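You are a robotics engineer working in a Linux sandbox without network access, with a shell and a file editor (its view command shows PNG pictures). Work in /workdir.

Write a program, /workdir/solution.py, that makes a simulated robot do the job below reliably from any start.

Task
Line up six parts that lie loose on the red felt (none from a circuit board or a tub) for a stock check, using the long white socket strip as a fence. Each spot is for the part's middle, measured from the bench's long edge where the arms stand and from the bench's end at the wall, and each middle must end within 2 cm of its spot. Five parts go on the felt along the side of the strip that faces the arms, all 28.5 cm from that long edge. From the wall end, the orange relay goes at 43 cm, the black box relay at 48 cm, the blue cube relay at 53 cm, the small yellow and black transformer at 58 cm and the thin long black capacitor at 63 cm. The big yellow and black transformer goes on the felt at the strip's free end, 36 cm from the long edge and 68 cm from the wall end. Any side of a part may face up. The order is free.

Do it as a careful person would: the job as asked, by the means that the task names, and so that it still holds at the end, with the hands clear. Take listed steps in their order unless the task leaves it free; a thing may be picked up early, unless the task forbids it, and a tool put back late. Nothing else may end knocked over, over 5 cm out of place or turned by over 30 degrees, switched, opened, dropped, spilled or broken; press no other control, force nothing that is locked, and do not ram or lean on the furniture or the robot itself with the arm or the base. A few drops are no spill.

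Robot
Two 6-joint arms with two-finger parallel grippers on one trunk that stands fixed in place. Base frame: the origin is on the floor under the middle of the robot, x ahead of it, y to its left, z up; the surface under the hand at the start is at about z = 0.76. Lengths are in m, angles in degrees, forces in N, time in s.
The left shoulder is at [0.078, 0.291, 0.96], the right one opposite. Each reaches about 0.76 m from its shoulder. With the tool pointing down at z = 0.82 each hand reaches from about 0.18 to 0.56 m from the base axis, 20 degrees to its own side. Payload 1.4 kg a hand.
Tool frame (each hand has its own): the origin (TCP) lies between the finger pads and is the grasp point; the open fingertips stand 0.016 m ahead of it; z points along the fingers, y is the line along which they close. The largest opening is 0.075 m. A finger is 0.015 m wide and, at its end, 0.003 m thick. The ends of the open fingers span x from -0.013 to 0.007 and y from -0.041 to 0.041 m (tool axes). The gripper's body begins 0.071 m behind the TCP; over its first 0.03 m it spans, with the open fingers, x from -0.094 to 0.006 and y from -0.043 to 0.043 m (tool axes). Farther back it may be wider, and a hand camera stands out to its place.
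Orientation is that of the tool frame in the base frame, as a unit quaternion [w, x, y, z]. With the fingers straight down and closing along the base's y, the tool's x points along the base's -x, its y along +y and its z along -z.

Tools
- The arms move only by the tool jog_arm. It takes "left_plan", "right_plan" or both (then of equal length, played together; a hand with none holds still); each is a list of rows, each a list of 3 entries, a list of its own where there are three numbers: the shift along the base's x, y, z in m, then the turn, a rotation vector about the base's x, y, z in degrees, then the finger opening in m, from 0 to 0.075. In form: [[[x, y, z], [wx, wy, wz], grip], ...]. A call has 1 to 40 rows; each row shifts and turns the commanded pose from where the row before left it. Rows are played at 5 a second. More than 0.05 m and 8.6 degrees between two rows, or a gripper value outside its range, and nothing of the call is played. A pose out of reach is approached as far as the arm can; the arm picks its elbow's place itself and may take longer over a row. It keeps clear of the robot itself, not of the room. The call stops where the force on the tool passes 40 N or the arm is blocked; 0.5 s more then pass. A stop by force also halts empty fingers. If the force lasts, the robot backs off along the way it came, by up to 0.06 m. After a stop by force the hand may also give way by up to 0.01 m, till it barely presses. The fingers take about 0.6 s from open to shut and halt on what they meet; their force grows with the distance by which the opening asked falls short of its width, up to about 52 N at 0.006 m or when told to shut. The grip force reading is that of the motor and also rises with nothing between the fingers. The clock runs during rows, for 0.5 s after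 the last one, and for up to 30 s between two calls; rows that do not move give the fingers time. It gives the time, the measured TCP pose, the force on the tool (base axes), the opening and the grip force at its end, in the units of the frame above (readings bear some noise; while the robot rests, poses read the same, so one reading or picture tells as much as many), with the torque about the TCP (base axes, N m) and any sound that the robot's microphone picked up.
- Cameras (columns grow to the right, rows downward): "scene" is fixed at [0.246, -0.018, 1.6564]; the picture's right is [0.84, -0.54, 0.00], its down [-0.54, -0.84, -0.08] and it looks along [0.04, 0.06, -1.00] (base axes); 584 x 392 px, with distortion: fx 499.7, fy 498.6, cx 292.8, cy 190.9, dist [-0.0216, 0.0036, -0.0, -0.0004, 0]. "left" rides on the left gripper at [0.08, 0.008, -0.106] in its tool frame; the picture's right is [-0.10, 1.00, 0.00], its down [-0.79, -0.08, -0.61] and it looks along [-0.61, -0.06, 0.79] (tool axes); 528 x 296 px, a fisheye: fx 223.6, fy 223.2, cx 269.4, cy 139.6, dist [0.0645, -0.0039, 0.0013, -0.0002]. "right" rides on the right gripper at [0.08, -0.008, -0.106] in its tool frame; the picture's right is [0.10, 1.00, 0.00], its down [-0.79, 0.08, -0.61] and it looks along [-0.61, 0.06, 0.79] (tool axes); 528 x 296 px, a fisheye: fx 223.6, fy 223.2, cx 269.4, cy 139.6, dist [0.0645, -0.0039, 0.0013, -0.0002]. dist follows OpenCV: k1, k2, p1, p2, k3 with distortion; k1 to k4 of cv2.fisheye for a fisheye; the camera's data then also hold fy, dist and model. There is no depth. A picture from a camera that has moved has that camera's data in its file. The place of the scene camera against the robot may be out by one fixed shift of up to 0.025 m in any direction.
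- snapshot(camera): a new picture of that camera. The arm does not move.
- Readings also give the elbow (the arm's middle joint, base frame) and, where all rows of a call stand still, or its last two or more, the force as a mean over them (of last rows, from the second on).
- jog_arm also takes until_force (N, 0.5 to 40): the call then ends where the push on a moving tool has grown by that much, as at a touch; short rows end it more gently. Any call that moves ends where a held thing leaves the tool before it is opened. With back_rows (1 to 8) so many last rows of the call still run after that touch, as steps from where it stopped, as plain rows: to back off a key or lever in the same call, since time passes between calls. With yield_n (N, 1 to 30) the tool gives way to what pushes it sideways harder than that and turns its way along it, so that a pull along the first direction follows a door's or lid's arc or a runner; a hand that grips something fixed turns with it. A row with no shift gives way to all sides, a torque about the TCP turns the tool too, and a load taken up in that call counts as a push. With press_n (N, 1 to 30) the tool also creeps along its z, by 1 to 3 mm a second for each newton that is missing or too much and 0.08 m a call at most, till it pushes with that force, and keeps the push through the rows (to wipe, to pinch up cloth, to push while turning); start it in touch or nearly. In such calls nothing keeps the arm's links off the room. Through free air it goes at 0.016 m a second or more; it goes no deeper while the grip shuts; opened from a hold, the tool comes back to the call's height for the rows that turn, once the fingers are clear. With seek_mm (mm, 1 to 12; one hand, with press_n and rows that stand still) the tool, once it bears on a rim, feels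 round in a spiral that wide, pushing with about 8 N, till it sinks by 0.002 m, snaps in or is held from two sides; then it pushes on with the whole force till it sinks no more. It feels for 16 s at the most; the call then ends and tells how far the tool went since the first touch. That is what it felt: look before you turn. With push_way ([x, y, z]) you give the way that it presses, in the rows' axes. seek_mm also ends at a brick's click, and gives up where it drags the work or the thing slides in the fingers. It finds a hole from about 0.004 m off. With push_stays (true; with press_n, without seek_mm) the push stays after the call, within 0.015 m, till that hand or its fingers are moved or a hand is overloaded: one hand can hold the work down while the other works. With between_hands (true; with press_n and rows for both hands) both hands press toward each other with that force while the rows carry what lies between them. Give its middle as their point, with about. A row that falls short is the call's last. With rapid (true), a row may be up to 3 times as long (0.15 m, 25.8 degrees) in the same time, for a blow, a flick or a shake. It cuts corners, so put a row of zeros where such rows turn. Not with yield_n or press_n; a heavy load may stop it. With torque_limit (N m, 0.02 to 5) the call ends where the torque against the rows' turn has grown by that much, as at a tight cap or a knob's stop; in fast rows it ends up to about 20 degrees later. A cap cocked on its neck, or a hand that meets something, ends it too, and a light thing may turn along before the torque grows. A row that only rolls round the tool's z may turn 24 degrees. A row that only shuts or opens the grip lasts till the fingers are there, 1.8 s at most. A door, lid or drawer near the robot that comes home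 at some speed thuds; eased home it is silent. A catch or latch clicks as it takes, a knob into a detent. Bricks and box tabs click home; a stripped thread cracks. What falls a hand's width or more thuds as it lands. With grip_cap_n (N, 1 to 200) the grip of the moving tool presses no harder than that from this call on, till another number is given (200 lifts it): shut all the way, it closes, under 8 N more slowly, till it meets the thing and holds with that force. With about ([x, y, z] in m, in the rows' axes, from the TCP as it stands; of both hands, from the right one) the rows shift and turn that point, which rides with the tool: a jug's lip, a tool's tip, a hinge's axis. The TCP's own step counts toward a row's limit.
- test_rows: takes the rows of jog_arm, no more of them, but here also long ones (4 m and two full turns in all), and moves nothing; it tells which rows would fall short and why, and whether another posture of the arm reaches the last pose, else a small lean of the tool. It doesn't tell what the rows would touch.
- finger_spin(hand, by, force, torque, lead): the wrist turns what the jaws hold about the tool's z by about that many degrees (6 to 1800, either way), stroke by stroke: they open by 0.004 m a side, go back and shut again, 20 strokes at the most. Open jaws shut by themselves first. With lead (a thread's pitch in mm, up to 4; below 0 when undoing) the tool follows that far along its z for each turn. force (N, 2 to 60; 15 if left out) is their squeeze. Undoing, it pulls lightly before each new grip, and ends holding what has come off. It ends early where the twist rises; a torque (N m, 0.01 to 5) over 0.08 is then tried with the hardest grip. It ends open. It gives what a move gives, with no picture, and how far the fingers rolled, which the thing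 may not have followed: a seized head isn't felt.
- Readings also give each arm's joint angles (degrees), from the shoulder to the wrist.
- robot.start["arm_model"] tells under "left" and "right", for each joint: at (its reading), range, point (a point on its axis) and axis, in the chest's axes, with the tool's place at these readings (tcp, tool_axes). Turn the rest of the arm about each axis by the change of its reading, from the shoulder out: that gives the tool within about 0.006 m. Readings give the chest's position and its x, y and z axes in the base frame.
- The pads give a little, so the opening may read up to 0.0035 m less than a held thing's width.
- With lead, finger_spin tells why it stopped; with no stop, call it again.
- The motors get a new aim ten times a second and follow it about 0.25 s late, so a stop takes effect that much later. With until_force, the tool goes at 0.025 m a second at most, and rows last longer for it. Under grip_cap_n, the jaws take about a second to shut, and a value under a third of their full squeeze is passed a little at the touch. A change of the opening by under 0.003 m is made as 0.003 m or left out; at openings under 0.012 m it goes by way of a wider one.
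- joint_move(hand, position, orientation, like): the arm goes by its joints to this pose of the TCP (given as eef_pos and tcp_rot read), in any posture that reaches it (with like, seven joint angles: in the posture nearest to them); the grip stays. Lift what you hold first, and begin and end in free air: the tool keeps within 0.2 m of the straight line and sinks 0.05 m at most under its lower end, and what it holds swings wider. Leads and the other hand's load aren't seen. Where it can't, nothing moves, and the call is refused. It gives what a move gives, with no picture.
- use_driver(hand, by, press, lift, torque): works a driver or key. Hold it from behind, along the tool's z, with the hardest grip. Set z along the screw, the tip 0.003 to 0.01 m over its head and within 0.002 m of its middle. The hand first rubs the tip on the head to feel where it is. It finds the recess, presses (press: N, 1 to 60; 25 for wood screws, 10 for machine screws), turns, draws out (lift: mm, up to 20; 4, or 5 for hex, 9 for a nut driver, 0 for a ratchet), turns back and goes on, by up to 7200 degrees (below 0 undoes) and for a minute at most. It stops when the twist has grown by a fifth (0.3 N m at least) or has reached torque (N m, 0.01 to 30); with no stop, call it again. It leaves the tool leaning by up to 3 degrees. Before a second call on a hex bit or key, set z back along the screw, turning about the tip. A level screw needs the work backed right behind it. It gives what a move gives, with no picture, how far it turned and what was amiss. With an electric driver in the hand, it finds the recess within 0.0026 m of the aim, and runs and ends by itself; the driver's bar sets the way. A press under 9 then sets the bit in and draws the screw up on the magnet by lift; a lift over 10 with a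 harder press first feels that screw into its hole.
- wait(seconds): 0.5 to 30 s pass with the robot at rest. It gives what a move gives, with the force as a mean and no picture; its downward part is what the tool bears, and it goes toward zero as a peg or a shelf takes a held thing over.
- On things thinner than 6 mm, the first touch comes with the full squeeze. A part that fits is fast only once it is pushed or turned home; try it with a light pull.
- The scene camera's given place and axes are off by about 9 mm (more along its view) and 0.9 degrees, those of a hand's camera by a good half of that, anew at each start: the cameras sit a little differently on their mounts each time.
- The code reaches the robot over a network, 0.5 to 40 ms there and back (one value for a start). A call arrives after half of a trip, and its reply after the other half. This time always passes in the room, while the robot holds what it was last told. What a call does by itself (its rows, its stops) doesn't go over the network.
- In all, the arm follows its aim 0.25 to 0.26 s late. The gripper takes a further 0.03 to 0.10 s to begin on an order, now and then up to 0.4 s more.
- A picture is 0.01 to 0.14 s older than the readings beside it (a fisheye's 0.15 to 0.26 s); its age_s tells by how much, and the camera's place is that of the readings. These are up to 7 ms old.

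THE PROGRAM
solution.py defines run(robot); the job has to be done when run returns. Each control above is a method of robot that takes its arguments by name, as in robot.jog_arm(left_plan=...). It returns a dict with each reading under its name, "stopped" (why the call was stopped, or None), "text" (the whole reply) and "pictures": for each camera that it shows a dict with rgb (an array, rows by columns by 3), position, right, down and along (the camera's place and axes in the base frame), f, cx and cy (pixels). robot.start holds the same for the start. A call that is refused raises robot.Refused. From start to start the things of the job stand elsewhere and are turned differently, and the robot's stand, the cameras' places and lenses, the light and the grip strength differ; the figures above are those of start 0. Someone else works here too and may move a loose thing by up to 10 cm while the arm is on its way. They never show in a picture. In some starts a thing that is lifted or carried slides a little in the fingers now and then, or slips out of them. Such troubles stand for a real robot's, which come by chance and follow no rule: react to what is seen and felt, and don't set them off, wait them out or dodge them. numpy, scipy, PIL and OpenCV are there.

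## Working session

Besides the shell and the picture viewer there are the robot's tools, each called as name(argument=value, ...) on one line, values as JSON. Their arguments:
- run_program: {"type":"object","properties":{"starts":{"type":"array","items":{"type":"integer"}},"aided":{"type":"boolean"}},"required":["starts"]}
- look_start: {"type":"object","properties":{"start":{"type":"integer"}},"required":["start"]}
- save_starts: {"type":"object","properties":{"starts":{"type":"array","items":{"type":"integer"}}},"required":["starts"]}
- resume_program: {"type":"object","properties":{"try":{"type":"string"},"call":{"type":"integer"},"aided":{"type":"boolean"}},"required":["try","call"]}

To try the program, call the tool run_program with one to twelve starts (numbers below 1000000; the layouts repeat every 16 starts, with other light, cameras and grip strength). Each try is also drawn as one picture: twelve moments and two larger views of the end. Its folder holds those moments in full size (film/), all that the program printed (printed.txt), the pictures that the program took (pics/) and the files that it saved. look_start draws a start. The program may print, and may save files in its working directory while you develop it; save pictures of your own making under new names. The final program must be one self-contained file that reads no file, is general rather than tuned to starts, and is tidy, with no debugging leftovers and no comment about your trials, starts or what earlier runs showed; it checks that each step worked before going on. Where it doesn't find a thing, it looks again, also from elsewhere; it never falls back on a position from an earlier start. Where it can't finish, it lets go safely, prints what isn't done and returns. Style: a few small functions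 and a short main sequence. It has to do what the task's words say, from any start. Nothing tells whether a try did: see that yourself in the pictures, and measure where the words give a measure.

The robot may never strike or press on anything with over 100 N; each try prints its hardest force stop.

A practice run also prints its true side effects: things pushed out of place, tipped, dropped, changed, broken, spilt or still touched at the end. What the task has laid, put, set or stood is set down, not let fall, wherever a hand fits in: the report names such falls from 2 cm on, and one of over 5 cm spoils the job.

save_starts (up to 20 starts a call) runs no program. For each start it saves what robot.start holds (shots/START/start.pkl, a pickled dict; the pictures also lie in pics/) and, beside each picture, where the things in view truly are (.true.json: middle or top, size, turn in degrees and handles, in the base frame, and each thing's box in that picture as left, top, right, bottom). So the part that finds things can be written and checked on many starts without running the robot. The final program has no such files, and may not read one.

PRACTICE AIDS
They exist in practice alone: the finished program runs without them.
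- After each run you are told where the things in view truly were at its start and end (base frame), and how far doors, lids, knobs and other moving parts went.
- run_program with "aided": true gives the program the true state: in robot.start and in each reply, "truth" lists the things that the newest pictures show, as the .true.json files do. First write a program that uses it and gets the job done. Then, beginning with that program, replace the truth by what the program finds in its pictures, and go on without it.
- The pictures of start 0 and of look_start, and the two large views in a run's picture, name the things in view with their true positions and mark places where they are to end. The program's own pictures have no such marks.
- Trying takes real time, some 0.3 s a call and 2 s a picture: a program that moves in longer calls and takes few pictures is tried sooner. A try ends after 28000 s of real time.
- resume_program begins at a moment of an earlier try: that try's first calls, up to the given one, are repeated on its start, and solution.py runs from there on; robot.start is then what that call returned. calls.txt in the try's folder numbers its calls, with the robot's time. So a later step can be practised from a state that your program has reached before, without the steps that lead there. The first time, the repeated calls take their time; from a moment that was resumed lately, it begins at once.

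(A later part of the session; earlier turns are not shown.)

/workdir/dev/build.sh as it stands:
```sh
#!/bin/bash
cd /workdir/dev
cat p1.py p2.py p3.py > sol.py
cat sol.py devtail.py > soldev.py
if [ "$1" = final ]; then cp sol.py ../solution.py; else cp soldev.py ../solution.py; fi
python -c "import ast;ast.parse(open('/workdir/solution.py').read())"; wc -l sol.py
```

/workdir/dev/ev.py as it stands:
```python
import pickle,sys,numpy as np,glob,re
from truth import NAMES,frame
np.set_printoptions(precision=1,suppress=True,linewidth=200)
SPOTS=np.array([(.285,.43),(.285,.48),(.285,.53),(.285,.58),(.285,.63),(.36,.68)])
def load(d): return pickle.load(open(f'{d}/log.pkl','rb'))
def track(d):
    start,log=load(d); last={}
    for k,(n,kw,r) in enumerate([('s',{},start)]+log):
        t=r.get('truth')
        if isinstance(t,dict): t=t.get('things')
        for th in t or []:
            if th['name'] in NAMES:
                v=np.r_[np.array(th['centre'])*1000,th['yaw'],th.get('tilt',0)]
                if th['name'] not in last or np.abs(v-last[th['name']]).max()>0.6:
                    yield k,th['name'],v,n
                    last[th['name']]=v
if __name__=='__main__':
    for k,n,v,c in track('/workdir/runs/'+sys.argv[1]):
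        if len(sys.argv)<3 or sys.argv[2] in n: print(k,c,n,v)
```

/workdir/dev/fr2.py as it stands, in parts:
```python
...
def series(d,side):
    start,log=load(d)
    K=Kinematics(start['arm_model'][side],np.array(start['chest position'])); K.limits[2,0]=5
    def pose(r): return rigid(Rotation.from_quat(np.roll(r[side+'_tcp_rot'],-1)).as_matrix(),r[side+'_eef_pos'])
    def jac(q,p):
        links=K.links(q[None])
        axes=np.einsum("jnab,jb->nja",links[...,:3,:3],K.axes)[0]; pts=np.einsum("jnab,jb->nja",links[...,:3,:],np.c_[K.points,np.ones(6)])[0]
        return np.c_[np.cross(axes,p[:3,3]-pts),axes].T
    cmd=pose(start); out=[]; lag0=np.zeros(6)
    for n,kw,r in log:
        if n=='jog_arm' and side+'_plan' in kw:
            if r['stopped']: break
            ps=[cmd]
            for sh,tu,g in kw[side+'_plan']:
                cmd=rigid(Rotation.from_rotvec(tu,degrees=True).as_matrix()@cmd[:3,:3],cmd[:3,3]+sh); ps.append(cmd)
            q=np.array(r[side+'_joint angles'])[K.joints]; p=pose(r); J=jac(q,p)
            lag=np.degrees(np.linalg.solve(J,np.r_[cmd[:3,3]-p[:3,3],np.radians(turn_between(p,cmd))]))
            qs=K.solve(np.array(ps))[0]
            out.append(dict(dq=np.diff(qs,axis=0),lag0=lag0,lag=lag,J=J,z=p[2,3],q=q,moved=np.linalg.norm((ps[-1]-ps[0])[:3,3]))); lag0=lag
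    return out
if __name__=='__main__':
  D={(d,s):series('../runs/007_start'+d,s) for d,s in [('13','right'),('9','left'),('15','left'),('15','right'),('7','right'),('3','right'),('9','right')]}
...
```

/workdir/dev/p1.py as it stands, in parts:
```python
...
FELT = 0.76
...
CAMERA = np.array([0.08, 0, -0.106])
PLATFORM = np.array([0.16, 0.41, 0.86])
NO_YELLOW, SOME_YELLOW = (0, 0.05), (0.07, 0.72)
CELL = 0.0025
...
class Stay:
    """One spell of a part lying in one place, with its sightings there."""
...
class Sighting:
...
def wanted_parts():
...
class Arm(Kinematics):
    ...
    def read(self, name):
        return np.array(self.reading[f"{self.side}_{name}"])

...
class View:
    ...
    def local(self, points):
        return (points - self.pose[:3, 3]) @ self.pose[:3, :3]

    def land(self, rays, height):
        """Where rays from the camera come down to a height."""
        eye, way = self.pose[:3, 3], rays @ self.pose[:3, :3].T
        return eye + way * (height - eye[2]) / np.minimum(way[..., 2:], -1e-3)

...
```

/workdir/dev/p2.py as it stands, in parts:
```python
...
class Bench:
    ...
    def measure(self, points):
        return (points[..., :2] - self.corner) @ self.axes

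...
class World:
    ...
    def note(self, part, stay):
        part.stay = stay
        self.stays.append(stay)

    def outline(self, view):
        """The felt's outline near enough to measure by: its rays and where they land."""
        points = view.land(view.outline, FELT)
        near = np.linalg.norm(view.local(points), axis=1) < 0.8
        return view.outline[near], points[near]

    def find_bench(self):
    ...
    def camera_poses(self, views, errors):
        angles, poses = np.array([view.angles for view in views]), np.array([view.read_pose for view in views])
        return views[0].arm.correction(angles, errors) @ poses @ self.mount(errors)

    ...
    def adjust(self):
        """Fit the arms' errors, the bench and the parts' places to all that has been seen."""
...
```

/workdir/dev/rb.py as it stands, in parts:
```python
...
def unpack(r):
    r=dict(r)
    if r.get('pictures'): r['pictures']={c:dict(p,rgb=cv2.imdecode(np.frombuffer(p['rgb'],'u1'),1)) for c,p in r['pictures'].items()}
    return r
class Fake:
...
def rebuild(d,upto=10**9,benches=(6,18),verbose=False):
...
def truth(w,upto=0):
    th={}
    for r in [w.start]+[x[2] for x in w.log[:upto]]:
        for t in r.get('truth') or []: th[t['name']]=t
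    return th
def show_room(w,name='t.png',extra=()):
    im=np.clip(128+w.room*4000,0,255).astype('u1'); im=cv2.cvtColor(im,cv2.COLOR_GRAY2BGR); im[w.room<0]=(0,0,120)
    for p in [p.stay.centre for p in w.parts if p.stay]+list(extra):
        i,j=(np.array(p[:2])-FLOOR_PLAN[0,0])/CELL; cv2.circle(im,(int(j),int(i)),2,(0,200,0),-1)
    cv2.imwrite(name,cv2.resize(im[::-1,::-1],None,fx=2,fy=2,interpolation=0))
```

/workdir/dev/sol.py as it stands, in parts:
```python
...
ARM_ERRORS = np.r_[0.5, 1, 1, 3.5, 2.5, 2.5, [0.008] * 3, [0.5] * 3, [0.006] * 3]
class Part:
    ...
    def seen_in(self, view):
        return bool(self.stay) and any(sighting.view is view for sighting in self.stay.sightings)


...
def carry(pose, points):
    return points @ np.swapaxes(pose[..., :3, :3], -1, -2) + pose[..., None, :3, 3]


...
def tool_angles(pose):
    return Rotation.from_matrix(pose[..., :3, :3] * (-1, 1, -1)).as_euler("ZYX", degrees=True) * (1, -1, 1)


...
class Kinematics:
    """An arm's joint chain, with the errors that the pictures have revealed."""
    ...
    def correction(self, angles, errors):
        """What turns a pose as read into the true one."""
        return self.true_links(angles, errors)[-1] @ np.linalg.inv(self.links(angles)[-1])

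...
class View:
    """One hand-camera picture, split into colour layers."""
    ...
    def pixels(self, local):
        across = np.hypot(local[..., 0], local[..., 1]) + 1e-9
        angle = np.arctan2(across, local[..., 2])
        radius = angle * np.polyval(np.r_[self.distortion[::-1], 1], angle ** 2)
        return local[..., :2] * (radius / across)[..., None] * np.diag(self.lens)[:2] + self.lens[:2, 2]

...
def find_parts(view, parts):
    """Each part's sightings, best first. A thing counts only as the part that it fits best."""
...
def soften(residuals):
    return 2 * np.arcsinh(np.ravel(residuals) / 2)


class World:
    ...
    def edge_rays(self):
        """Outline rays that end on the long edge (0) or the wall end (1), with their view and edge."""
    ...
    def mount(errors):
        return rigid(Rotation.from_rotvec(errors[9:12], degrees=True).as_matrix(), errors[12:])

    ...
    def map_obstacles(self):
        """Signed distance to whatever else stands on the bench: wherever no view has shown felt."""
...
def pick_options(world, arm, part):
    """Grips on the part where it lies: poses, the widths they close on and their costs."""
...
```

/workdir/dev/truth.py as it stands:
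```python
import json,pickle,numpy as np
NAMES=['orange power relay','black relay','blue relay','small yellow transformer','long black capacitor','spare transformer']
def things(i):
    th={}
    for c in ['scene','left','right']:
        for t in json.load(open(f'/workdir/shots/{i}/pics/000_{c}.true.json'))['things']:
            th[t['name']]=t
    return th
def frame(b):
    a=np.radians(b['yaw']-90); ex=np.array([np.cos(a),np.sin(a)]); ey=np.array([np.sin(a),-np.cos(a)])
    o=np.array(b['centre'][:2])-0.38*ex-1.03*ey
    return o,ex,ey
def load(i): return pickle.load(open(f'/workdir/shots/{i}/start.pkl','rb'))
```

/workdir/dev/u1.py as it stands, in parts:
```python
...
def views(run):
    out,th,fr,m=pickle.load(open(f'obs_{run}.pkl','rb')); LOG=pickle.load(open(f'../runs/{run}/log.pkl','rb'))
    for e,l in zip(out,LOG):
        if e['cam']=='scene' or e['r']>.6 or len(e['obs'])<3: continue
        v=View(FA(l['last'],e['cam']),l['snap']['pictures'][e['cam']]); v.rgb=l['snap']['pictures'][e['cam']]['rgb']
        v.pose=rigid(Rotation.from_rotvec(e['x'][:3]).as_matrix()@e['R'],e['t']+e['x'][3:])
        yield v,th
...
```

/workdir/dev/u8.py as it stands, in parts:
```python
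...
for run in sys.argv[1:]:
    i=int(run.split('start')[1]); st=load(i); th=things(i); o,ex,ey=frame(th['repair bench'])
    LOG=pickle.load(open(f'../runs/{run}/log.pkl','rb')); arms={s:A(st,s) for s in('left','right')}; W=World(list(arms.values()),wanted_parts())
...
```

View /workdir/dev/t2.png

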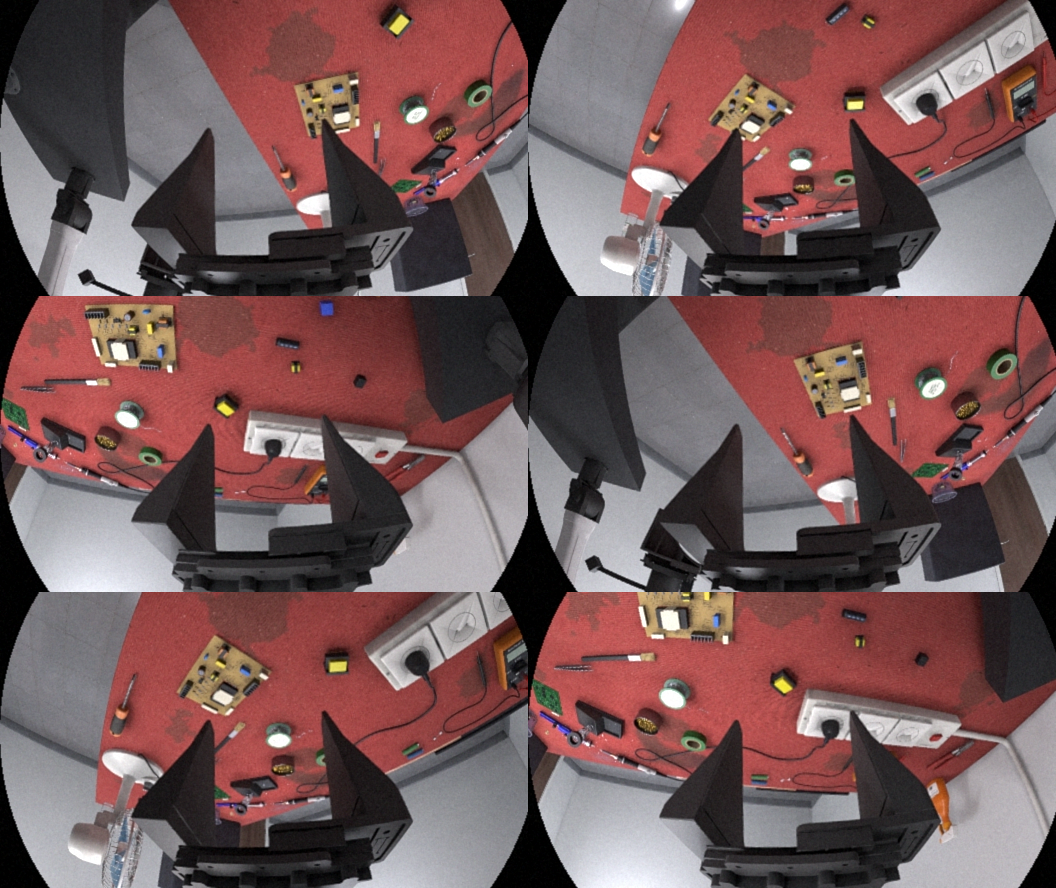

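```bash
cd /workdir/dev; cat > pics.py <<'EOF'
import sys,pickle,cv2,numpy as np
from rb import unpack
start,log=pickle.load(open(f'/workdir/runs/{sys.argv[1]}/log.pkl','rb'))
ims=[]
for k in map(int,sys.argv[2:]):
    while log[k-1][0]!='snapshot': k+=1
    im=list(unpack(log[k-1][2])['pictures'].values())[0]['rgb'][...,::-1].copy(); cv2.putText(im,str(k),(3,15),0,.5,(0,255,0),1); ims.append(im)
while len(ims)%2: ims.append(ims[0]*0)
cv2.imwrite('/workdir/dev/t.png',np.vstack([np.hstack(ims[k:k+2]) for k in range(0,len(ims),2)]))
EOF
python pics.py 007_start15 44 53 156 177 203 249; sed -n '/\[153 t 261.8\] handle/,/\[177 t/p' ../runs/007_start15/events.txt | cut -c1-170 | grep -v "line_up_on  \|handle  "; python ev.py 007_start15 orange
```

```text
[154 t 266.9]     * move right [280, -300, 980] [0, 10, 0] ok=True miss [0.6 0.6 4.1] rot 0.7 F [ 0.5  1.8 -1.7] open 75.0
[155 t 268.9]     * move left [229, 246, 889] [-40, 0, 0] ok=True miss [ 1.9 -0.6  4.9] rot 0.8 F [2.4 1.9 1.2] open 75.0
[157 t 269.9]     * add #26 left orang0.95[230, 246]y55 black0.69[426, 167]y85 blue 0.86[182, 139]y65 small0.86[420, 69]y100 lost:
[157 t 269.9]   -> line_up_on <orange relay left cost 7.8 pick [229, 245, 779] [-35, 0, 0] place [419, 221, 782] [0, 10, 0] w 29>
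[157 t 269.9]   transfer  <orange relay left cost 7.8 pick [229, 245, 779] [-35, 0, 0] place [419, 221, 782] [0, 10, 0] w 29>
[158 t 272.6]     * move left [229, 245, 889] [-35, 0, 0] ok=True miss [-0.7 -0.3 -0. ] rot 0.9 F [ 0.1 -0.3  1.6] open 75.0
[159 t 275.5]     * set_fingers left 45.0 -> 45.0 force 0.1 F [ 0.7 -0.1  1.2]
[160 t 277.1]     * move left [229, 245, 815] [-35, 0, 0] ok=True miss [ 0.9 -0.4  1.1] rot 0.6 F [-0.1  0.   1.7] open 45.0
[160 t 277.1]     lower left [229, 245, 779] [-35, 0, 0]
[161 t 278.4]       * move left [229, 245, 791] [-35, 0, 0] ok=True miss [-0.4  0.  -1. ] rot 0.4 F [ 0.4 -0.6  0.5] open 45.0
[162 t 279.8]       * move left [229, 245, 779] [-35, 0, 0] ok=True miss [ 1.2 -0.1  0.9] rot 0.2 F [-0.6 -0.2  2.9] open 45.0
[162 t 279.8]     -> lower True
[163 t 282.0]     * set_fingers left 0.0 -> 28.5 force 16.8 F [ 0.4  0.2 -0.3]
[164 t 283.8]     * move left [229, 245, 815] [-35, 0, 0] ok=True miss [-3.1  1.2 -2.5] rot 0.7 F [ 3.4  0.1 -3.1] open 28.5
[165 t 286.6]     * move left [419, 221, 818] [0, 10, 0] ok=True miss [ 1.  -3.2  3.7] rot 1.1 F [-6.5  0.8 -0.3] open 28.5
[165 t 286.6]     lower left [419, 221, 782] [0, 10, 0]
[166 t 287.9]       * move left [419, 221, 794] [0, 10, 0] ok=True miss [2.4 0.3 1.1] rot 0.4 F [-2.9  0.9  1.3] open 28.5
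[168 t 290.4]       * move left [419, 221, 782] [0, 10, 0] ok=True miss [ 0.8 -0.3 -0.1] rot 0.1 F [-0.3  0.2  0.5] open 28.5
[168 t 290.4]     -> lower True
[168 t 290.4]     let_go left
[169 t 291.8]       * set_fingers left 40.5 -> 40.6 force 0.1 F [ 0.6 -0.5  1.3]
[170 t 293.4]       * move left [419, 221, 818] [0, 10, 0] ok=True miss [-6.7  1.7 -9.4] rot 1.3 F [ 0.3  0.1 -2.4] open 40.6
[170 t 293.4]     -> let_go None
[170 t 293.4]   -> transfer True
[171 t 294.5]   * move left [395, 222, 882] [0, 9, 0] ok=True miss [2.8 0.5 1.6] rot 0.4 F [-2.2  1.6 -1.7] open 40.6
[172 t 295.9]   * set_fingers left 75.0 -> 74.4 force 0.1 F [-0.2  0.5 -1.8]
[174 t 296.9]   * add #27 left orang0.75[422, 220]y90NEW black0.80[425, 167]y85 small0.89[419, 69]y100 lost:
[174 t 296.9] -> handle None
[174 t 296.9] next_move 
[174 t 296.9] -> next_move (<blue relay left cost 8.2 pick [185, 139, 781] [-10, -15, 0] place [424, 119, 781] [-135, -15, 0] w 19>, plan_to_spot)
[175 t 301.3]     * move left [214, 133, 891] [-10, -15, 0] ok=True miss [ 4.7 -0.7  3.3] rot 0.9 F [ 3.7 -1.4 -1. ] open 74.4
[177 t 302.4]     * add #28 left black0.75[424, 168]y85 blue 0.98[182, 140]y60 small0.90[417, 68]y100 lost:
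0 s orange power relay [234. 236. 770.  53.   0.]
163 jog_arm orange power relay [234. 237. 770.  56.   0.]
164 jog_arm orange power relay [232. 238. 804.  56.   0.]
165 jog_arm orange power relay [426. 211. 816.  90.  11.]
166 jog_arm orange power relay [428. 214. 790.  91.  10.]
167 jog_arm orange power relay [426. 215. 778.  91.  10.]
168 jog_arm orange power relay [427. 215. 776.  91.  10.]
169 jog_arm orange power relay [429. 214. 770.  91.   0.]
```

View /workdir/dev/t.png

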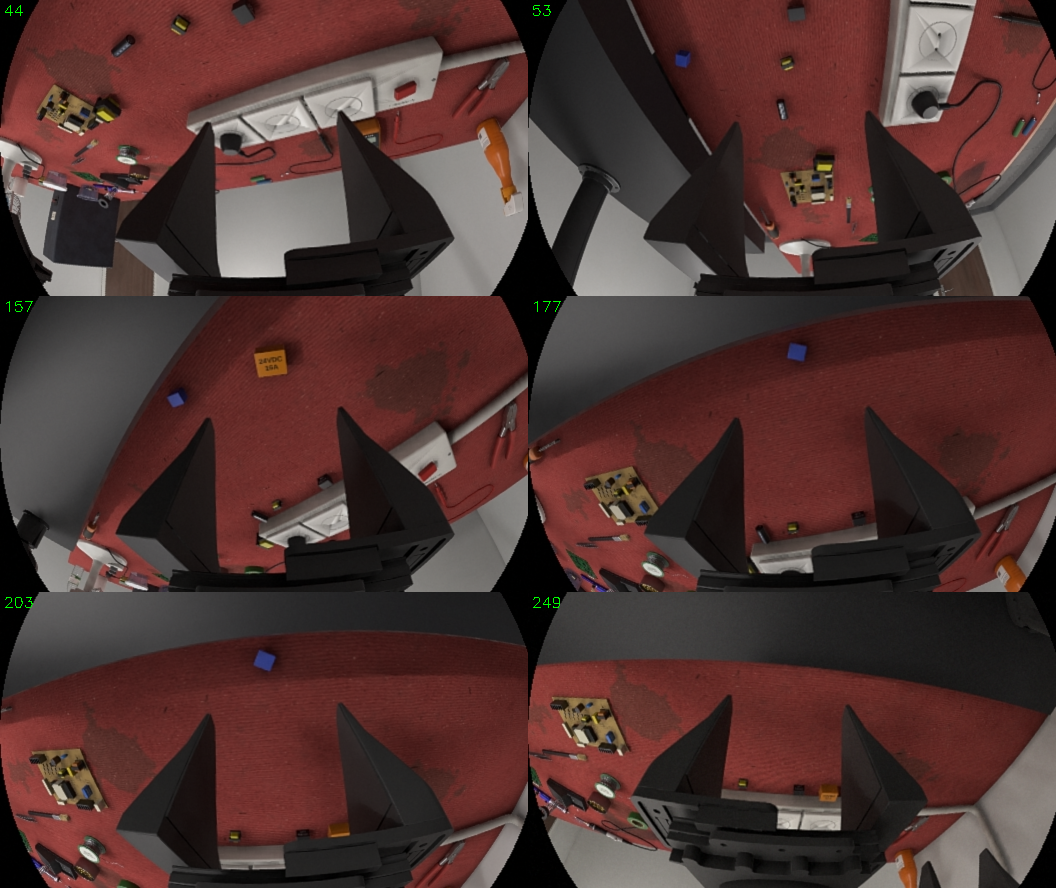

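```bash
cd /workdir/dev; cat > w2.py <<'EOF'
from rb import *
w=rebuild('007_start15',177)
for arm in w.arms:
    vs=[v for v in w.views if v.arm is arm]; v=vs[0]
    print(arm.side,np.round(arm.errors*np.r_[[1]*6,[1000]*3,[1]*3,[1000]*3],1),v.lens[0,0],v.lens[:2,2]); print(' nominal',v.pixels(v.tips).ravel(), v.tips.ravel())
    for v in vs: print('   ',np.round(np.ravel(v.tip_pixels),1))
w.map_obstacles(); show_room(w); p=w.parts[2]; arm=w.arms[0]; print(p.stay.centre,p.stay.yaw)
p.stay.centre=p.stay.sightings[-1].centre; print(p.stay.centre)
picks,widths,cost=pick_options(w,arm,p)
for k in np.argsort(cost)[:5]: print(tool_angles(picks[k]),cost[k])
for planner in (plan_to_spot,plan_aside): print(planner(w,arm,p))
EOF
python w2.py
```

```text
left [ -0.4  -0.1   1.7  -0.9  -0.5   0.7  -1.1   5.7  14.7  -0.6  -0.2   0.3  -2.8 -18.1  17.3] 223.6 [269.4 139.6]
 nominal [209.272 118.863 328.634 108.965] [-0.04  -0.014  0.144  0.038 -0.02   0.14 ]
    [nan nan nan nan]
    [nan nan nan nan]
    [  nan   nan 340.5 110.9]
    [nan nan nan nan]
    [207.4 122.1   nan   nan]
    [  nan   nan 340.6 111.1]
    [207.5 121.9   nan   nan]
    [207.5 121.9 340.5 111.4]
    [  nan   nan 340.5 110.9]
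    [207.5 122.1   nan   nan]
    [nan nan nan nan]
    [207.5 122.1   nan   nan]
    [nan nan nan nan]
    [207.4 121.9 340.6 111.1]
    [nan nan nan nan]
    [207.6 121.6 340.1 110.6]
right [-0.4  0.4 -0.3  5.3  0.7 -1.8  1.1 -5.7 -2.8  0.2  0.5  0.2  5.5  3.7 -2.8] 223.6 [269.4 139.6]
 nominal [210.118 107.285 330.114 117.595] [-0.038 -0.021  0.139  0.04  -0.014  0.144]
    [199.7 103.4   nan   nan]
    [nan nan nan nan]
    [  nan   nan 319.6 113.1]
    [  nan   nan 319.3 113.1]
    [  nan   nan 305.4 100.1]
    [200.4 103.1   nan   nan]
    [  nan   nan 319.4 113.1]
    [200.3 103.1 319.4 112.9]
    [199.9 102.9   nan   nan]
    [200.2 103.1   nan   nan]
    [  nan   nan 319.2 113.1]
    [200.4 103.4 319.4 113.4]
    [nan nan nan nan]
[0.182 0.14  0.767] 60
[0.169 0.14  0.767]
[-120.  -30.    0.] inf
[-105.  -30.    0.] inf
[-90. -30.  -0.] inf
[-75. -30.   0.] inf
[-60. -30.   0.] inf
None
None
```

```bash
cd /workdir/dev; cat > obs.py <<'EOF'
# collect sightings with truth for each aided run
import sys,os
from rb import *
def collect(d):
    f=f'/workdir/runs/{d}/obs.pkl'
    if os.path.exists(f): return pickle.load(open(f,'rb'))
    w=rebuild(d); idx=[k for k,x in enumerate(w.log) if x[0]=='snapshot']; out=[]
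    for v,k in zip(w.views,idx):
        th=truth(w,k+1); S=[]
        for p,ss in find_parts(v,w.parts).items():
            n=NAMES[w.parts.index(p)]
            for s in ss:
                if n in th and np.linalg.norm(s.centre-th[n]['centre'])<0.04: S.append((n,s.ray,np.array(th[n]['centre']),s.match,s.height))
        out.append(dict(k=k+1,side=v.arm.side,angles=v.angles,read_pose=v.read_pose,S=S,tips=v.tips,tip_pixels=v.tip_pixels,lens=v.lens,dist=v.distortion,outline=v.outline,prev=w.log[k-2][2][v.arm.side+'_joint angles']))
    res=dict(views=out,model=w.start['arm_model'],chest=w.start['chest position'],bench=truth(w)['repair bench'],errors={a.side:a.errors for a in w.arms})
    pickle.dump(res,open(f,'wb')); return res
if __name__=='__main__':
    for d in sys.argv[1:]: collect(d)
EOF
(python obs.py 007_start15 007_start9 007_start3 & python obs.py 007_start7 007_start13; wait)
cat > w3.py <<'EOF'
import sys
from obs import *
np.set_printoptions(precision=1,suppress=True,linewidth=200)
SC=np.r_[[1]*6,[1000]*3,[1]*3,[1000]*3]
def fit(d,side,verbose):
    R=collect(d); K=Kinematics(R['model'][side],np.array(R['chest'])); V=[v for v in R['views'] if v['side']==side and v['S']]
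    A=np.array([v['angles'] for v in V]); P=np.array([v['read_pose'] for v in V])
    iv=np.array([i for i,v in enumerate(V) for s in v['S']]); rays=np.array([s[1] for v in V for s in v['S']]); C=np.array([np.r_[s[2][:2],s[4]] for v in V for s in v['S']])
    allv=[v for v in R['views'] if v['side']==side]
    tips=np.ma.median(np.ma.masked_invalid([v['tip_pixels'] for v in allv]),0).filled(np.nan)
    vw=View.__new__(View); vw.lens,vw.distortion,vw.tips=allv[0]['lens'],allv[0]['dist'],allv[0]['tips']
    def poses(e): return K.correction(A,e)@P@World.mount(e)
    def res(x):
        e=x*ARM_ERRORS; T=poses(e)[iv]; dd=C-T[:,:3,3]; n=np.linalg.norm(dd,axis=1,keepdims=True)
        r=(dd/n-np.einsum('nij,nj->ni',T[:,:3,:3],rays))/np.hypot(0.003,0.0008/n)
        t=np.nan_to_num(vw.pixels(carry(np.linalg.inv(World.mount(e)),vw.tips))-tips)/0.5
        return np.r_[x,soften(r),soften(t)]
    e=least_squares(res,np.zeros(15)).x*ARM_ERRORS
    T=poses(e)[iv]; way=np.einsum('nij,nj->ni',T[:,:3,:3],rays); L=T[:,:3,3]+way*((C[:,2]-T[:,2,3])/way[:,2])[:,None]
    r=(L-C)[:,:2]*1000
    print(d,side,len(V),'fit',e*SC,'rms',np.sqrt((r**2).mean(0)));print('             BA ',R['errors'][side]*SC)
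    if verbose:
        for i,v in enumerate(V): print('  ',v['k'],v['angles'],'n',(iv==i).sum(),'mean',r[iv==i].mean(0),'sd',r[iv==i].std(0),'moved',np.abs(np.array(v['prev'])[K.joints]-v['angles']).max().round(2))
if __name__=='__main__':
  fit('007_start15','left',True)
  for d in ['15','9','3','7','13']:
    for s in ['left','right']: fit('007_start'+d,s,False)
EOF
python w3.py
```

```text
007_start15 left 42 fit [-0.   0.2  0.2  1.1 -1.1  1.1  4.7 -0.  -1.2 -0.6  0.2  0.3 -4.2 -4.1 11.2] rms [1.1 1.5]
             BA  [ -0.2   0.2   2.2  -1.5  -0.3   1.2  -1.8   5.9  17.5  -0.7  -0.1   0.3  -1.7 -20.7  19.8]
   5 [ 25.1   3.4 100.4  63.3  81.9 -33.6] n 3 mean [ 0.8 -0.6] sd [0.2 0.7] moved 0.1
   44 [ 22.6  -4.1 126.1  31.9  90.3   0.5] n 2 mean [0.  0.7] sd [0.3 1.2] moved 0.0
   50 [45.2 12.9 97.9 64.6 98.9 61. ] n 5 mean [ 0.2 -0.2] sd [1.  1.4] moved 0.1
   53 [ 32.1  11.2  98.7  64.8  81.9 -60.5] n 4 mean [ 0.3 -0. ] sd [0.8 0.5] moved 0.0
   56 [ 49.1  11.  107.4  43.4  78.7 -36.2] n 1 mean [-0.2  0.3] sd [0. 0.] moved 0.0
   89 [ 16.3   4.3 120.1  49.3  71.8 -73.2] n 4 mean [-0.1 -1.7] sd [1.  1.3] moved 0.0
   107 [ 24.6  12.8 112.8  36.1  98.3  22.4] n 1 mean [-0.4 -1. ] sd [0. 0.] moved 0.0
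   110 [ 31.1   2.2 122.5  39.1  76.9 -42. ] n 4 mean [-0.6 -1. ] sd [0.7 1.1] moved 0.1
   129 [ 38.3  24.8  97.1  42.4 102.1  35.8] n 2 mean [ 1.8 -0.6] sd [0.7 0. ] moved 0.0
   157 [ 23.6  -8.3 132.1  54.8  89.8 -17.3] n 4 mean [-1.  -0.1] sd [0.8 0.7] moved 0.0
   174 [ 13.5  20.5 101.5  48.2  92.4  12.5] n 3 mean [ 0.  -1.6] sd [0.7 0.2] moved 0.0
   177 [ 38.6  15.1 111.6  65.   84.   27.5] n 3 mean [-1.7  0.4] sd [0.4 0.4] moved 0.1
   180 [ 22.4  -2.1 127.8  29.2  91.3   0.8] n 3 mean [-0.6  0.8] sd [1.1 0.3] moved 0.0
   183 [ 37.8  16.1 106.7  30.8  91.    0.4] n 2 mean [ 0.8 -2.8] sd [0. 2.] moved 0.0
   186 [ 45.   11.9 101.2  61.5  99.4  61.2] n 1 mean [-1.1 -1.1] sd [0. 0.] moved 0.0
   189 [ 31.2  10.6 102.   62.4  81.9 -61. ] n 3 mean [0.4 0.7] sd [0.9 0.9] moved 0.1
   192 [ 48.3  10.3 110.9  40.5  78.9 -36.1] n 1 mean [-0.3 -3.2] sd [0. 0.] moved 0.0
   195 [  9.   -4.  111.8  63.2 102.6  57.5] n 2 mean [-1.1  0.8] sd [0.3 0.7] moved 0.0
   203 [ 35.1  13.4 118.7  59.8  81.9  33. ] n 2 mean [-1.7 -0.8] sd [0.6 0.6] moved 0.0
   206 [ 33.    3.8 122.1  32.8 104.4  33.9] n 4 mean [-0.4  0.9] sd [0.8 0.6] moved 0.0
   209 [ 45.7  20.1 101.1  35.9 104.8  31.1] n 3 mean [-0.6 -1.4] sd [1.1 0.9] moved 0.0
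   212 [ 46.3  18.   93.2  67.8 100.5  87.4] n 4 mean [0.5 1.3] sd [0.6 0.9] moved 0.0
   215 [ 33.6   6.3 106.9  57.6  85.6 -33. ] n 3 mean [-0.  1.] sd [0.1 0.5] moved 0.1
   218 [ 38.4  15.7 115.1  61.1  83.8  26. ] n 2 mean [-1.1  1.4] sd [0.3 0.2] moved 0.1
   221 [ 11.4   2.5 123.1  33.1  77.2 -32.2] n 3 mean [-0.4  1.2] sd [1.  0.6] moved 0.0
   224 [ 29.5  19.6 102.1  35.   77.2 -30.4] n 2 mean [0.4 0.6] sd [0.1 0.8] moved 0.0
   227 [ 41.9   7.3 106.9  57.1  96.   33.8] n 2 mean [-0.7 -0.6] sd [0.6 0. ] moved 0.0
   230 [ 29.5  14.8  96.5  66.8  80.4 -87.3] n 3 mean [0.2 1.1] sd [1.6 1. ] moved 0.0
   233 [ 43.4  19.1 100.4  51.1  72.1 -66.6] n 2 mean [ 0.2 -1.7] sd [0.6 2.3] moved 0.0
   236 [ 38.9  17.6 115.   59.1  83.1  26.6] n 2 mean [-0.9  1.2] sd [0.2 0. ] moved 0.1
   239 [ 36.4   9.3 113.8  43.1 111.5  58.2] n 4 mean [-1.1 -1.2] sd [1.4 0.9] moved 0.0
   242 [ 49.2  28.2  89.1  47.4 111.6  55.3] n 3 mean [ 0.7 -0.9] sd [0.7 0.5] moved 0.1
   245 [ 45.   22.   88.3  72.4  99.8 106.7] n 6 mean [0.3 2. ] sd [0.7 1.3] moved 0.0
   256 [  5.4   9.2 115.   42.1  68.9 -58.1] n 4 mean [0.7 0.1] sd [1.  1.9] moved 0.0
   259 [ 24.5  27.6  89.9  46.7  69.1 -55.4] n 2 mean [0.9 0.6] sd [0.2 0.6] moved 0.0
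   262 [ 38.1   5.2 109.9  54.5  91.8  10.8] n 3 mean [-0.4 -1.7] sd [1.  1.6] moved 0.0
   265 [ 21.4  -2.2 128.4  28.4  91.4   0.6] n 3 mean [-0.6  0.5] sd [1.2 0.4] moved 0.2
   268 [ 36.8  15.5 108.2  29.4  90.4  -0.1] n 1 mean [ 0.7 -0.9] sd [0. 0.] moved 0.2
   271 [ 44.1  11.3 102.5  61.   98.8  60.9] n 2 mean [ 0.9 -1.1] sd [1.3 0.5] moved 0.1
   274 [ 30.2  10.1 103.3  61.4  81.9 -61.1] n 3 mean [0.4 0.7] sd [1. 1.] moved 0.1
   277 [ 47.5   9.9 112.6  39.3  78.3 -37.1] n 1 mean [ 0.4 -3.4] sd [0. 0.] moved 0.0
   280 [  7.7  -3.8 112.1  62.5 102.3  57. ] n 2 mean [-0.9  1.3] sd [0.4 0.6] moved 0.0
007_start15 left 42 fit [-0.   0.2  0.2  1.1 -1.1  1.1  4.7 -0.  -1.2 -0.6  0.2  0.3 -4.2 -4.1 11.2] rms [1.1 1.5]
             BA  [ -0.2   0.2   2.2  -1.5  -0.3   1.2  -1.8   5.9  17.5  -0.7  -0.1   0.3  -1.7 -20.7  19.8]
007_start15 right 17 fit [  0.    0.6   0.1   5.    0.7  -1.6   5.4 -12.8  -0.5   0.3   0.4  -0.    6.2   4.   -2.6] rms [1.3 1.8]
             BA  [-0.2  0.4 -0.3  5.3  0.8 -1.8  1.8 -5.9 -1.9  0.2  0.5  0.1  5.6  3.6 -3.2]
007_start9 left 24 fit [-0.6  0.5  0.2 -1.  -1.2 -3.9  1.5  0.5  1.9  0.1  0.4  0.2 -1.6 -0.8  1.5] rms [1.  2.1]
             BA  [-0.3  0.1  0.2 -1.1 -1.  -3.9  1.2 -3.5  3.2  0.4  0.2  0.2 -1.2 -0.2  1. ]
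007_start9 right 13 fit [ 0.2  0.4  0.8 -4.3  1.3  1.2 -1.4 10.1  0.4  0.1  0.3 -0.3  3.9  2.9 -4.7] rms [1.2 1.3]
             BA  [-0.3  0.7  0.6 -4.5  1.1  1.  -1.2  3.5  2.1  0.2  0.3 -0.4  4.   3.  -4.1]
007_start3 left 20 fit [ 0.1  1.1  0.  -0.8  0.8 -0.6  4.7 -1.7  1.2 -0.3  0.1  0.  -1.5 -8.   1.6] rms [1.5 1.7]
             BA  [ 0.2  0.4 -0.1 -0.7  1.1 -0.7  0.1  0.3  0.4 -0.6  0.1  0.1 -1.9 -8.6 -0.7]
007_start3 right 12 fit [ 0.3  0.4 -0.2 -0.1  2.2 -2.2  2.8  0.6  0.6 -0.1  0.5  0.1 -0.6 -4.6  1.7] rms [1.4 1.6]
             BA  [ 0.2  0.5  0.2 -0.7  2.2 -2.2 -0.1 -0.3  2.   0.1  0.5  0.1 -0.7 -4.3  1.6]
007_start7 left 11 fit [ -0.4   0.4   0.2  -4.   -0.7   1.3  -5.6 -10.4   3.1  -0.2   0.5   0.   -0.9  -1.9  -1.1] rms [1.8 1.5]
             BA  [-0.4  1.2 -0.  -4.9 -0.2  1.5 -5.3 -4.2  5.1  0.2  0.5 -0.1 -0.6 -1.1 -1.4]
007_start7 right 26 fit [-0.8  0.9  0.4  1.2 -2.4 -1.   1.5  0.4  3.3 -0.1  0.3 -0.3  8.  -0.4 -3.8] rms [1.1 1.6]
             BA  [-0.5  0.7  0.3  1.3 -2.4 -1.1  5.4  4.2  3.5 -0.1  0.2 -0.4  8.6 -0.4 -4.5]
007_start13 left 12 fit [-0.2  1.8 -0.1  1.6 -2.3 -5.   6.4  5.9 -0.8  0.6  0.2 -0.1 -0.4 -2.5 -5.3] rms [1.6 1.7]
             BA  [-0.3  1.3 -0.3  1.4 -2.  -4.9  0.   5.2 -1.4  0.4  0.2 -0.  -0.5 -2.9 -7.5]
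007_start13 right 19 fit [-0.4 -0.5  0.6  1.9 -1.1  0.   1.3  1.5  0.3  0.4 -0.6  0.2  0.8 -3.7  4.3] rms [1.1 1.7]
             BA  [-0.3  0.7 -0.1  1.5 -1.2  0.2 -0.  -5.2  2.9  0.4 -0.3  0.1  0.  -3.7  3. ]
```

```bash
cd /workdir/dev; cat > ba.py <<'EOF'
# offline replay of tracking + adjustment on cached sightings (no images)
import sys,importlib
from obs import *
import w3
np.set_printoptions(precision=1,suppress=True,linewidth=220)
SC=w3.SC
def replay(d,report=(18,),full=True,verbose=False):
    R=collect(d); rob=Fake({'arm_model':R['model'],'chest position':R['chest']})
    w=World([Arm(rob,'left'),Arm(rob,'right')],wanted_parts()); o,ex,ey=frame(R['bench']); true={}
    for n,c in enumerate(R['views']):
        v=View.__new__(View); v.arm=w.arms[c['side']=='right']
        v.angles,v.read_pose,v.tips,v.tip_pixels,v.lens,v.distortion,v.outline=[c[k] for k in ('angles','read_pose','tips','tip_pixels','lens','dist','outline')]
        v.pose=w.camera_poses([v],v.arm.errors)[0]
        for name,ray,centre,match,h in c['S']:
            p=w.parts[NAMES.index(name)]; s=Sighting(v,ray,h,0,match)
            if p.stay and np.linalg.norm(true[p]-centre)<0.003: p.stay.sightings.append(s)
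            else: w.note(p,Stay(s.centre,[s])); true[p]=centre
        w.views.append(v)
        if n+1 in (3,6,12,18) or n+1==len(R['views']) : w.adjust()
        if n+1 in (6,18): w.find_bench()
        if n+1 in report or (full and n+1==len(R['views'])):
            E=np.array([w.bench.measure(p.stay.centre)-[(true[p][:2]-o)@ex,(true[p][:2]-o)@ey] for p in w.parts if p.stay])*1000
            sp=np.array([p.spot for p in w.parts])
            print(d[4:],n+1,'uv err',E.mean(0),'sd',E.std(0),'ang %.2f'%(w.bench.values[2]-R['bench']['yaw']+90),'| z,mount L',(w.arms[0].errors*SC)[[8,12,13,14]],'R',(w.arms[1].errors*SC)[[8,12,13,14]])
            if not full and n+1==max(report): break
    return w
if __name__=='__main__':
    for d in sys.argv[1:] or ['007_start'+x for x in ['15','9','3','7','13']]: replay(d)
EOF
echo before; python ba.py
python - <<'EOF'
s=open('p2.py').read()
s=s.replace('''        """The felt's outline near enough to measure by: its rays and where they land."""
        points = view.land(view.outline, FELT)
        near = np.linalg.norm(view.local(points), axis=1) < 0.8
        return view.outline[near], points[near]
''','''        """The felt's outline where it is near and not hidden by the platform: its rays and where they land."""
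        points = view.land(view.outline, FELT)
        good = np.linalg.norm(view.local(points), axis=1) < 0.8
        for height in (PLATFORM_UNDERSIDE, PLATFORM[2]):
            good &= (np.abs(view.land(view.outline, height)) - PLATFORM)[:, :2].max(1) > 0.015
        return view.outline[good], points[good]
''')
open('p2.py','w').write(s)
s=open('p1.py').read()
s=s.replace("PLATFORM = np.array([0.16, 0.41, 0.86])\n","PLATFORM, PLATFORM_UNDERSIDE = np.array([0.16, 0.41, 0.86]), 0.795\n")
open('p1.py','w').write(s)
EOF
./build.sh; python ba.py
```

```text
before
start15 18 uv err [-1.7 -6.9] sd [1.7 0.8] ang -0.43 | z,mount L [ 1.2 -3.3 -3.2 14.3] R [-0.1  5.7  3.8 -1.8]
start15 64 uv err [-0.2  2.9] sd [1.6 1. ] ang -0.29 | z,mount L [ 0.3 -2.3 -3.2 10.2] R [-0.2  5.9  3.8 -3.1]
start9 18 uv err [ 0.4 -5.3] sd [0.3 0.7] ang -0.55 | z,mount L [ 1.8 -1.3 -0.6  1.6] R [ 2.4  4.1  3.1 -4. ]
start9 39 uv err [ 2.7 -1.4] sd [0.8 1.5] ang -0.30 | z,mount L [ 3.1 -1.2 -0.2  1.1] R [ 2.   3.9  3.  -4. ]
start3 18 uv err [ 1.4 -2. ] sd [1.2 1.7] ang -0.34 | z,mount L [ 1.4 -1.  -8.5  0.7] R [ 3.1 -0.7 -4.4  2. ]
start3 34 uv err [ 2.3 -0.6] sd [0.6 1.5] ang -0.15 | z,mount L [ 0.4 -1.7 -8.6 -0.6] R [ 2.  -0.7 -4.3  1.5]
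start7 18 uv err [ 1.  -4.6] sd [1.6 1.4] ang -0.08 | z,mount L [ 3.9 -0.4 -1.1 -1.2] R [ 4.4  8.3 -0.1 -4.3]
start7 41 uv err [ 1.7 -2.3] sd [0.8 0.5] ang 0.01 | z,mount L [ 5.  -0.4 -1.  -1.2] R [ 3.6  8.6 -0.4 -4.5]
start13 18 uv err [ 0.6 -5.4] sd [2.  1.4] ang -0.72 | z,mount L [-1.6  0.1 -3.4 -7.2] R [ 4.4  0.6 -4.   3.3]
start13 33 uv err [ 3. -5.] sd [1.8 0.8] ang -0.41 | z,mount L [-1.2 -0.4 -2.9 -7.4] R [ 2.9  0.1 -3.8  2.8]
883 sol.py
start15 18 uv err [1.7 2.3] sd [1.7 1.2] ang -0.31 | z,mount L [ 1.5 -3.8 -3.5 14.2] R [-0.1  5.9  3.8 -2.3]
start15 64 uv err [2.  2.8] sd [1.9 1. ] ang -0.50 | z,mount L [ 0.3 -3.  -3.5 10.5] R [ 0.6  6.3  4.2 -3.5]
start9 18 uv err [ 0.4 -5.3] sd [0.3 0.7] ang -0.55 | z,mount L [ 1.8 -1.3 -0.6  1.6] R [ 2.4  4.1  3.1 -4. ]
start9 39 uv err [ 2.7 -1.4] sd [0.8 1.5] ang -0.30 | z,mount L [ 3.1 -1.2 -0.2  1.1] R [ 2.   3.9  3.  -4. ]
start3 18 uv err [ 1.4 -2. ] sd [1.2 1.7] ang -0.34 | z,mount L [ 1.4 -1.  -8.5  0.7] R [ 3.1 -0.7 -4.4  2. ]
start3 34 uv err [ 2.3 -0.6] sd [0.6 1.5] ang -0.15 | z,mount L [ 0.4 -1.7 -8.6 -0.6] R [ 2.  -0.7 -4.3  1.5]
start7 18 uv err [ 1.  -4.6] sd [1.6 1.4] ang -0.08 | z,mount L [ 3.9 -0.4 -1.1 -1.2] R [ 4.4  8.3 -0.1 -4.3]
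start7 41 uv err [ 1.7 -2.3] sd [0.8 0.5] ang 0.01 | z,mount L [ 5.  -0.4 -1.  -1.2] R [ 3.6  8.6 -0.4 -4.5]
start13 18 uv err [ 1.2 -6.2] sd [2.3 1.2] ang -0.88 | z,mount L [-1.7  0.4 -3.4 -7. ] R [ 4.4  0.5 -4.   3.3]
start13 33 uv err [ 3.9 -5.5] sd [2.1 0.8] ang -0.60 | z,mount L [-1.3 -0.  -2.9 -7.3] R [ 3.1  0.1 -3.7  2.8]
```

```bash
cd /workdir/dev; cat > w4.py <<'EOF'
from rb import *
import w3
np.set_printoptions(precision=1,suppress=True,linewidth=220)
old=World.add
def add(w,v):
    old(w,v)
    if v.arm.side=='left': print(len(w.views)-1,v.arm.errors*w3.SC,[(p.name[:5],len(p.stay.sightings)) for p in w.parts if p.seen_in(v)])
World.add=add
w=rebuild('007_start15',177)
for st in w.stays:
    print(np.round(st.centre*1000),' '.join(f"{w.views.index(s.view)}{s.view.arm.side[0]}:{np.round((s.centre-st.centre)[:2]*1000).astype(int)}" for s in st.sightings))
rays,rv,re=w.edge_rays()
for k in np.unique(rv):
    for e in (0,1):
        m=(rv==k)&(re==e)
        if m.any():
            o=w.bench.measure(w.views[k].land(rays[m],FELT)); print(k,w.views[k].arm.side,e,m.sum(),'off %.1f sd %.1f'%(o[:,e].mean()*1000,o[:,e].std()*1000),'along',o[:,1-e].min().round(2),o[:,1-e].max().round(2))
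EOF
python w4.py
```

```text
0 [0. 0. 0. 0. 0. 0. 0. 0. 0. 0. 0. 0. 0. 0. 0.] [('black', 1), ('small', 1), ('capac', 1)]
1 [0. 0. 0. 0. 0. 0. 0. 0. 0. 0. 0. 0. 0. 0. 0.] []
2 [ 0.   0.  -0.  -0.   0.  -0.   0.  -0.   0.   0.  -0.1 -0.  -6.9 -1.3  2.1] []
12 [-0.2 -0.1 -0.1  0.7 -0.4  0.4 -1.8  8.1  2.6 -0.3  0.1 -0.  -4.5 -3.1 10.9] [('small', 9), ('capac', 7)]
13 [-0.2  0.2  0.2  0.2 -0.2  0.7 -3.   7.9  4.  -0.1 -0.1  0.1 -2.9 -3.4 14.8] []
14 [ 0.1  0.4  0.5  0.  -0.2  1.2 -3.   7.8  3.2 -0.2  0.2  0.2 -3.7 -3.6 14.9] [('orang', 7), ('black', 9), ('small', 10), ('capac', 8), ('big t', 5)]
15 [ 0.1  0.   0.4  0.3 -0.4  1.  -2.9  7.7  2.6 -0.2  0.3  0.2 -3.8 -3.7 14.5] [('black', 10), ('blue ', 5), ('small', 11), ('capac', 9)]
16 [ 0.1 -0.3  0.7  0.5 -0.5  1.  -2.5  7.3  1.9 -0.2  0.3  0.1 -3.7 -3.7 14.1] [('capac', 10)]
17 [ 0.2 -0.8  0.9  0.7 -0.4  1.3 -2.8  6.9  1.7 -0.2  0.3  0.1 -3.9 -3.5 14.2] []
20 [ 0.2 -0.6  0.6  0.9 -0.5  1.3 -2.6  6.8  1.4 -0.2  0.3  0.1 -3.8 -3.6 13.8] [('black', 12), ('blue ', 8), ('small', 14), ('capac', 12)]
21 [ 0.2 -0.4  0.7  0.6 -0.4  1.4 -2.6  6.9  2.1 -0.1  0.3  0.1 -3.7 -3.4 13.9] [('black', 1)]
22 [ 0.2 -1.   0.6  1.1 -0.5  1.3 -2.8  6.6  0.7 -0.3  0.3  0.2 -3.9 -3.8 13.5] [('black', 2), ('blue ', 9), ('small', 15), ('capac', 13)]
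23 [ 0.2 -0.2  0.7  0.5 -0.4  1.4 -2.3  7.1  1.6 -0.2  0.2  0.1 -3.6 -3.5 13.2] [('black', 3), ('small', 1)]
26 [ 0.1 -0.2  0.4  0.7 -0.6  1.2 -2.1  7.4  0.5 -0.4  0.4  0.2 -4.  -3.9 12.5] [('orang', 9), ('black', 5), ('blue ', 10), ('small', 4)]
27 [ 0.1  0.1  0.7  0.2 -0.5  1.3 -2.   7.5  1.4 -0.2  0.3  0.1 -3.7 -3.6 12.8] [('orang', 1), ('black', 6), ('small', 5)]
28 [ 0.  -0.3  0.1  1.  -0.7  1.1 -2.   7.6  0.1 -0.5  0.4  0.2 -4.3 -3.9 11.8] [('black', 7), ('blue ', 11), ('small', 6)]
[337. 167. 767.] 0l:[0 1] 4r:[-1  0] 6r:[ 0 -1] 7r:[ 1 -1] 8r:[ 0 -2] 9r:[-1  0] 10r:[ 1 -2] 11r:[0 0] 14l:[0 0] 15l:[0 1] 18r:[-2 -1] 20l:[0 1]
[317. 102. 766.] 0l:[0 0] 4r:[-1  0] 6r:[0 0] 7r:[1 0] 8r:[0 0] 9r:[0 1] 10r:[ 2 -1] 11r:[0 1] 12l:[0 0] 14l:[0 0] 15l:[0 0] 18r:[-1  0] 19r:[0 1] 20l:[0 0] 22l:[ 0 -3]
[296.  26. 766.] 0l:[1 2] 4r:[-1  0] 5r:[ 0 -2] 8r:[ 1 -1] 9r:[-1  1] 10r:[ 0 -1] 12l:[0 3] 14l:[-1  0] 15l:[1 1] 16l:[-1 -1] 19r:[ 1 -1] 20l:[0 0] 22l:[-1  0] 24r:[0 0]
[ 353. -104.  774.] 4r:[0 1] 5r:[-1  0] 9r:[ 1 -1] 10r:[3 0] 14l:[ 2 -3] 18r:[-2  1]
[228. 246. 770.] 6r:[0 1] 7r:[1 2] 8r:[-1  0] 9r:[0 0] 10r:[2 1] 11r:[-1  1] 14l:[ 0 -1] 24r:[-1  3] 26l:[ 1 -1]
[181. 139. 768.] 6r:[0 0] 7r:[0 1] 10r:[2 1] 11r:[0 0] 15l:[0 0] 18r:[-3  3] 19r:[-3  4] 20l:[ 0 -1] 22l:[ 0 -1] 26l:[0 0] 28l:[-2  0]
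[425. 168. 767.] 21l:[0 0] 22l:[-1  0] 23l:[2 1] 25r:[0 0] 26l:[0 0] 27l:[ 0 -1] 28l:[-1  1]
[419.  69. 766.] 23l:[3 0] 24r:[0 0] 25r:[0 0] 26l:[-2  0] 27l:[0 0] 28l:[-2  0]
[425. 220. 770.] 27l:[0 0]
1 left 1 11 off 0.1 sd 4.0 along 0.3 0.68
2 left 0 5 off -1.4 sd 1.7 along 0.03 0.18
2 left 1 14 off -0.9 sd 2.7 along 0.04 0.64
3 right 0 8 off 0.7 sd 3.8 along 1.12 1.4
6 right 0 2 off -2.3 sd 0.8 along 0.07 0.13
6 right 1 9 off -0.5 sd 5.2 along 0.03 0.48
7 right 0 1 off 0.7 sd 0.0 along 0.05 0.05
8 right 0 1 off 1.4 sd 0.0 along 0.12 0.12
9 right 1 9 off 1.3 sd 3.5 along 0.15 0.49
10 right 1 4 off -2.3 sd 1.8 along 0.06 0.16
11 right 0 2 off -1.7 sd 0.7 along 0.04 0.12
11 right 1 6 off -1.4 sd 3.9 along 0.05 0.45
12 left 1 2 off 6.4 sd 0.7 along 0.63 0.68
13 left 0 1 off 0.7 sd 0.0 along 1.21 1.21
14 left 1 6 off 4.6 sd 0.6 along 0.14 0.32
16 left 0 1 off -8.6 sd 0.0 along 1.21 1.21
17 left 0 6 off 0.5 sd 3.7 along 0.05 0.19
17 left 1 18 off -0.8 sd 3.6 along 0.04 0.69
19 right 0 15 off 2.1 sd 1.9 along 0.34 0.76
20 left 0 9 off 5.6 sd 0.6 along 0.38 0.5
21 left 1 8 off 1.5 sd 1.2 along 0.39 0.68
23 left 1 5 off 1.4 sd 3.0 along 0.49 0.66
24 right 0 1 off -3.5 sd 0.0 along 0.03 0.03
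25 right 1 5 off 2.2 sd 1.9 along 0.41 0.56
27 left 1 10 off 2.1 sd 4.9 along 0.39 0.7
```

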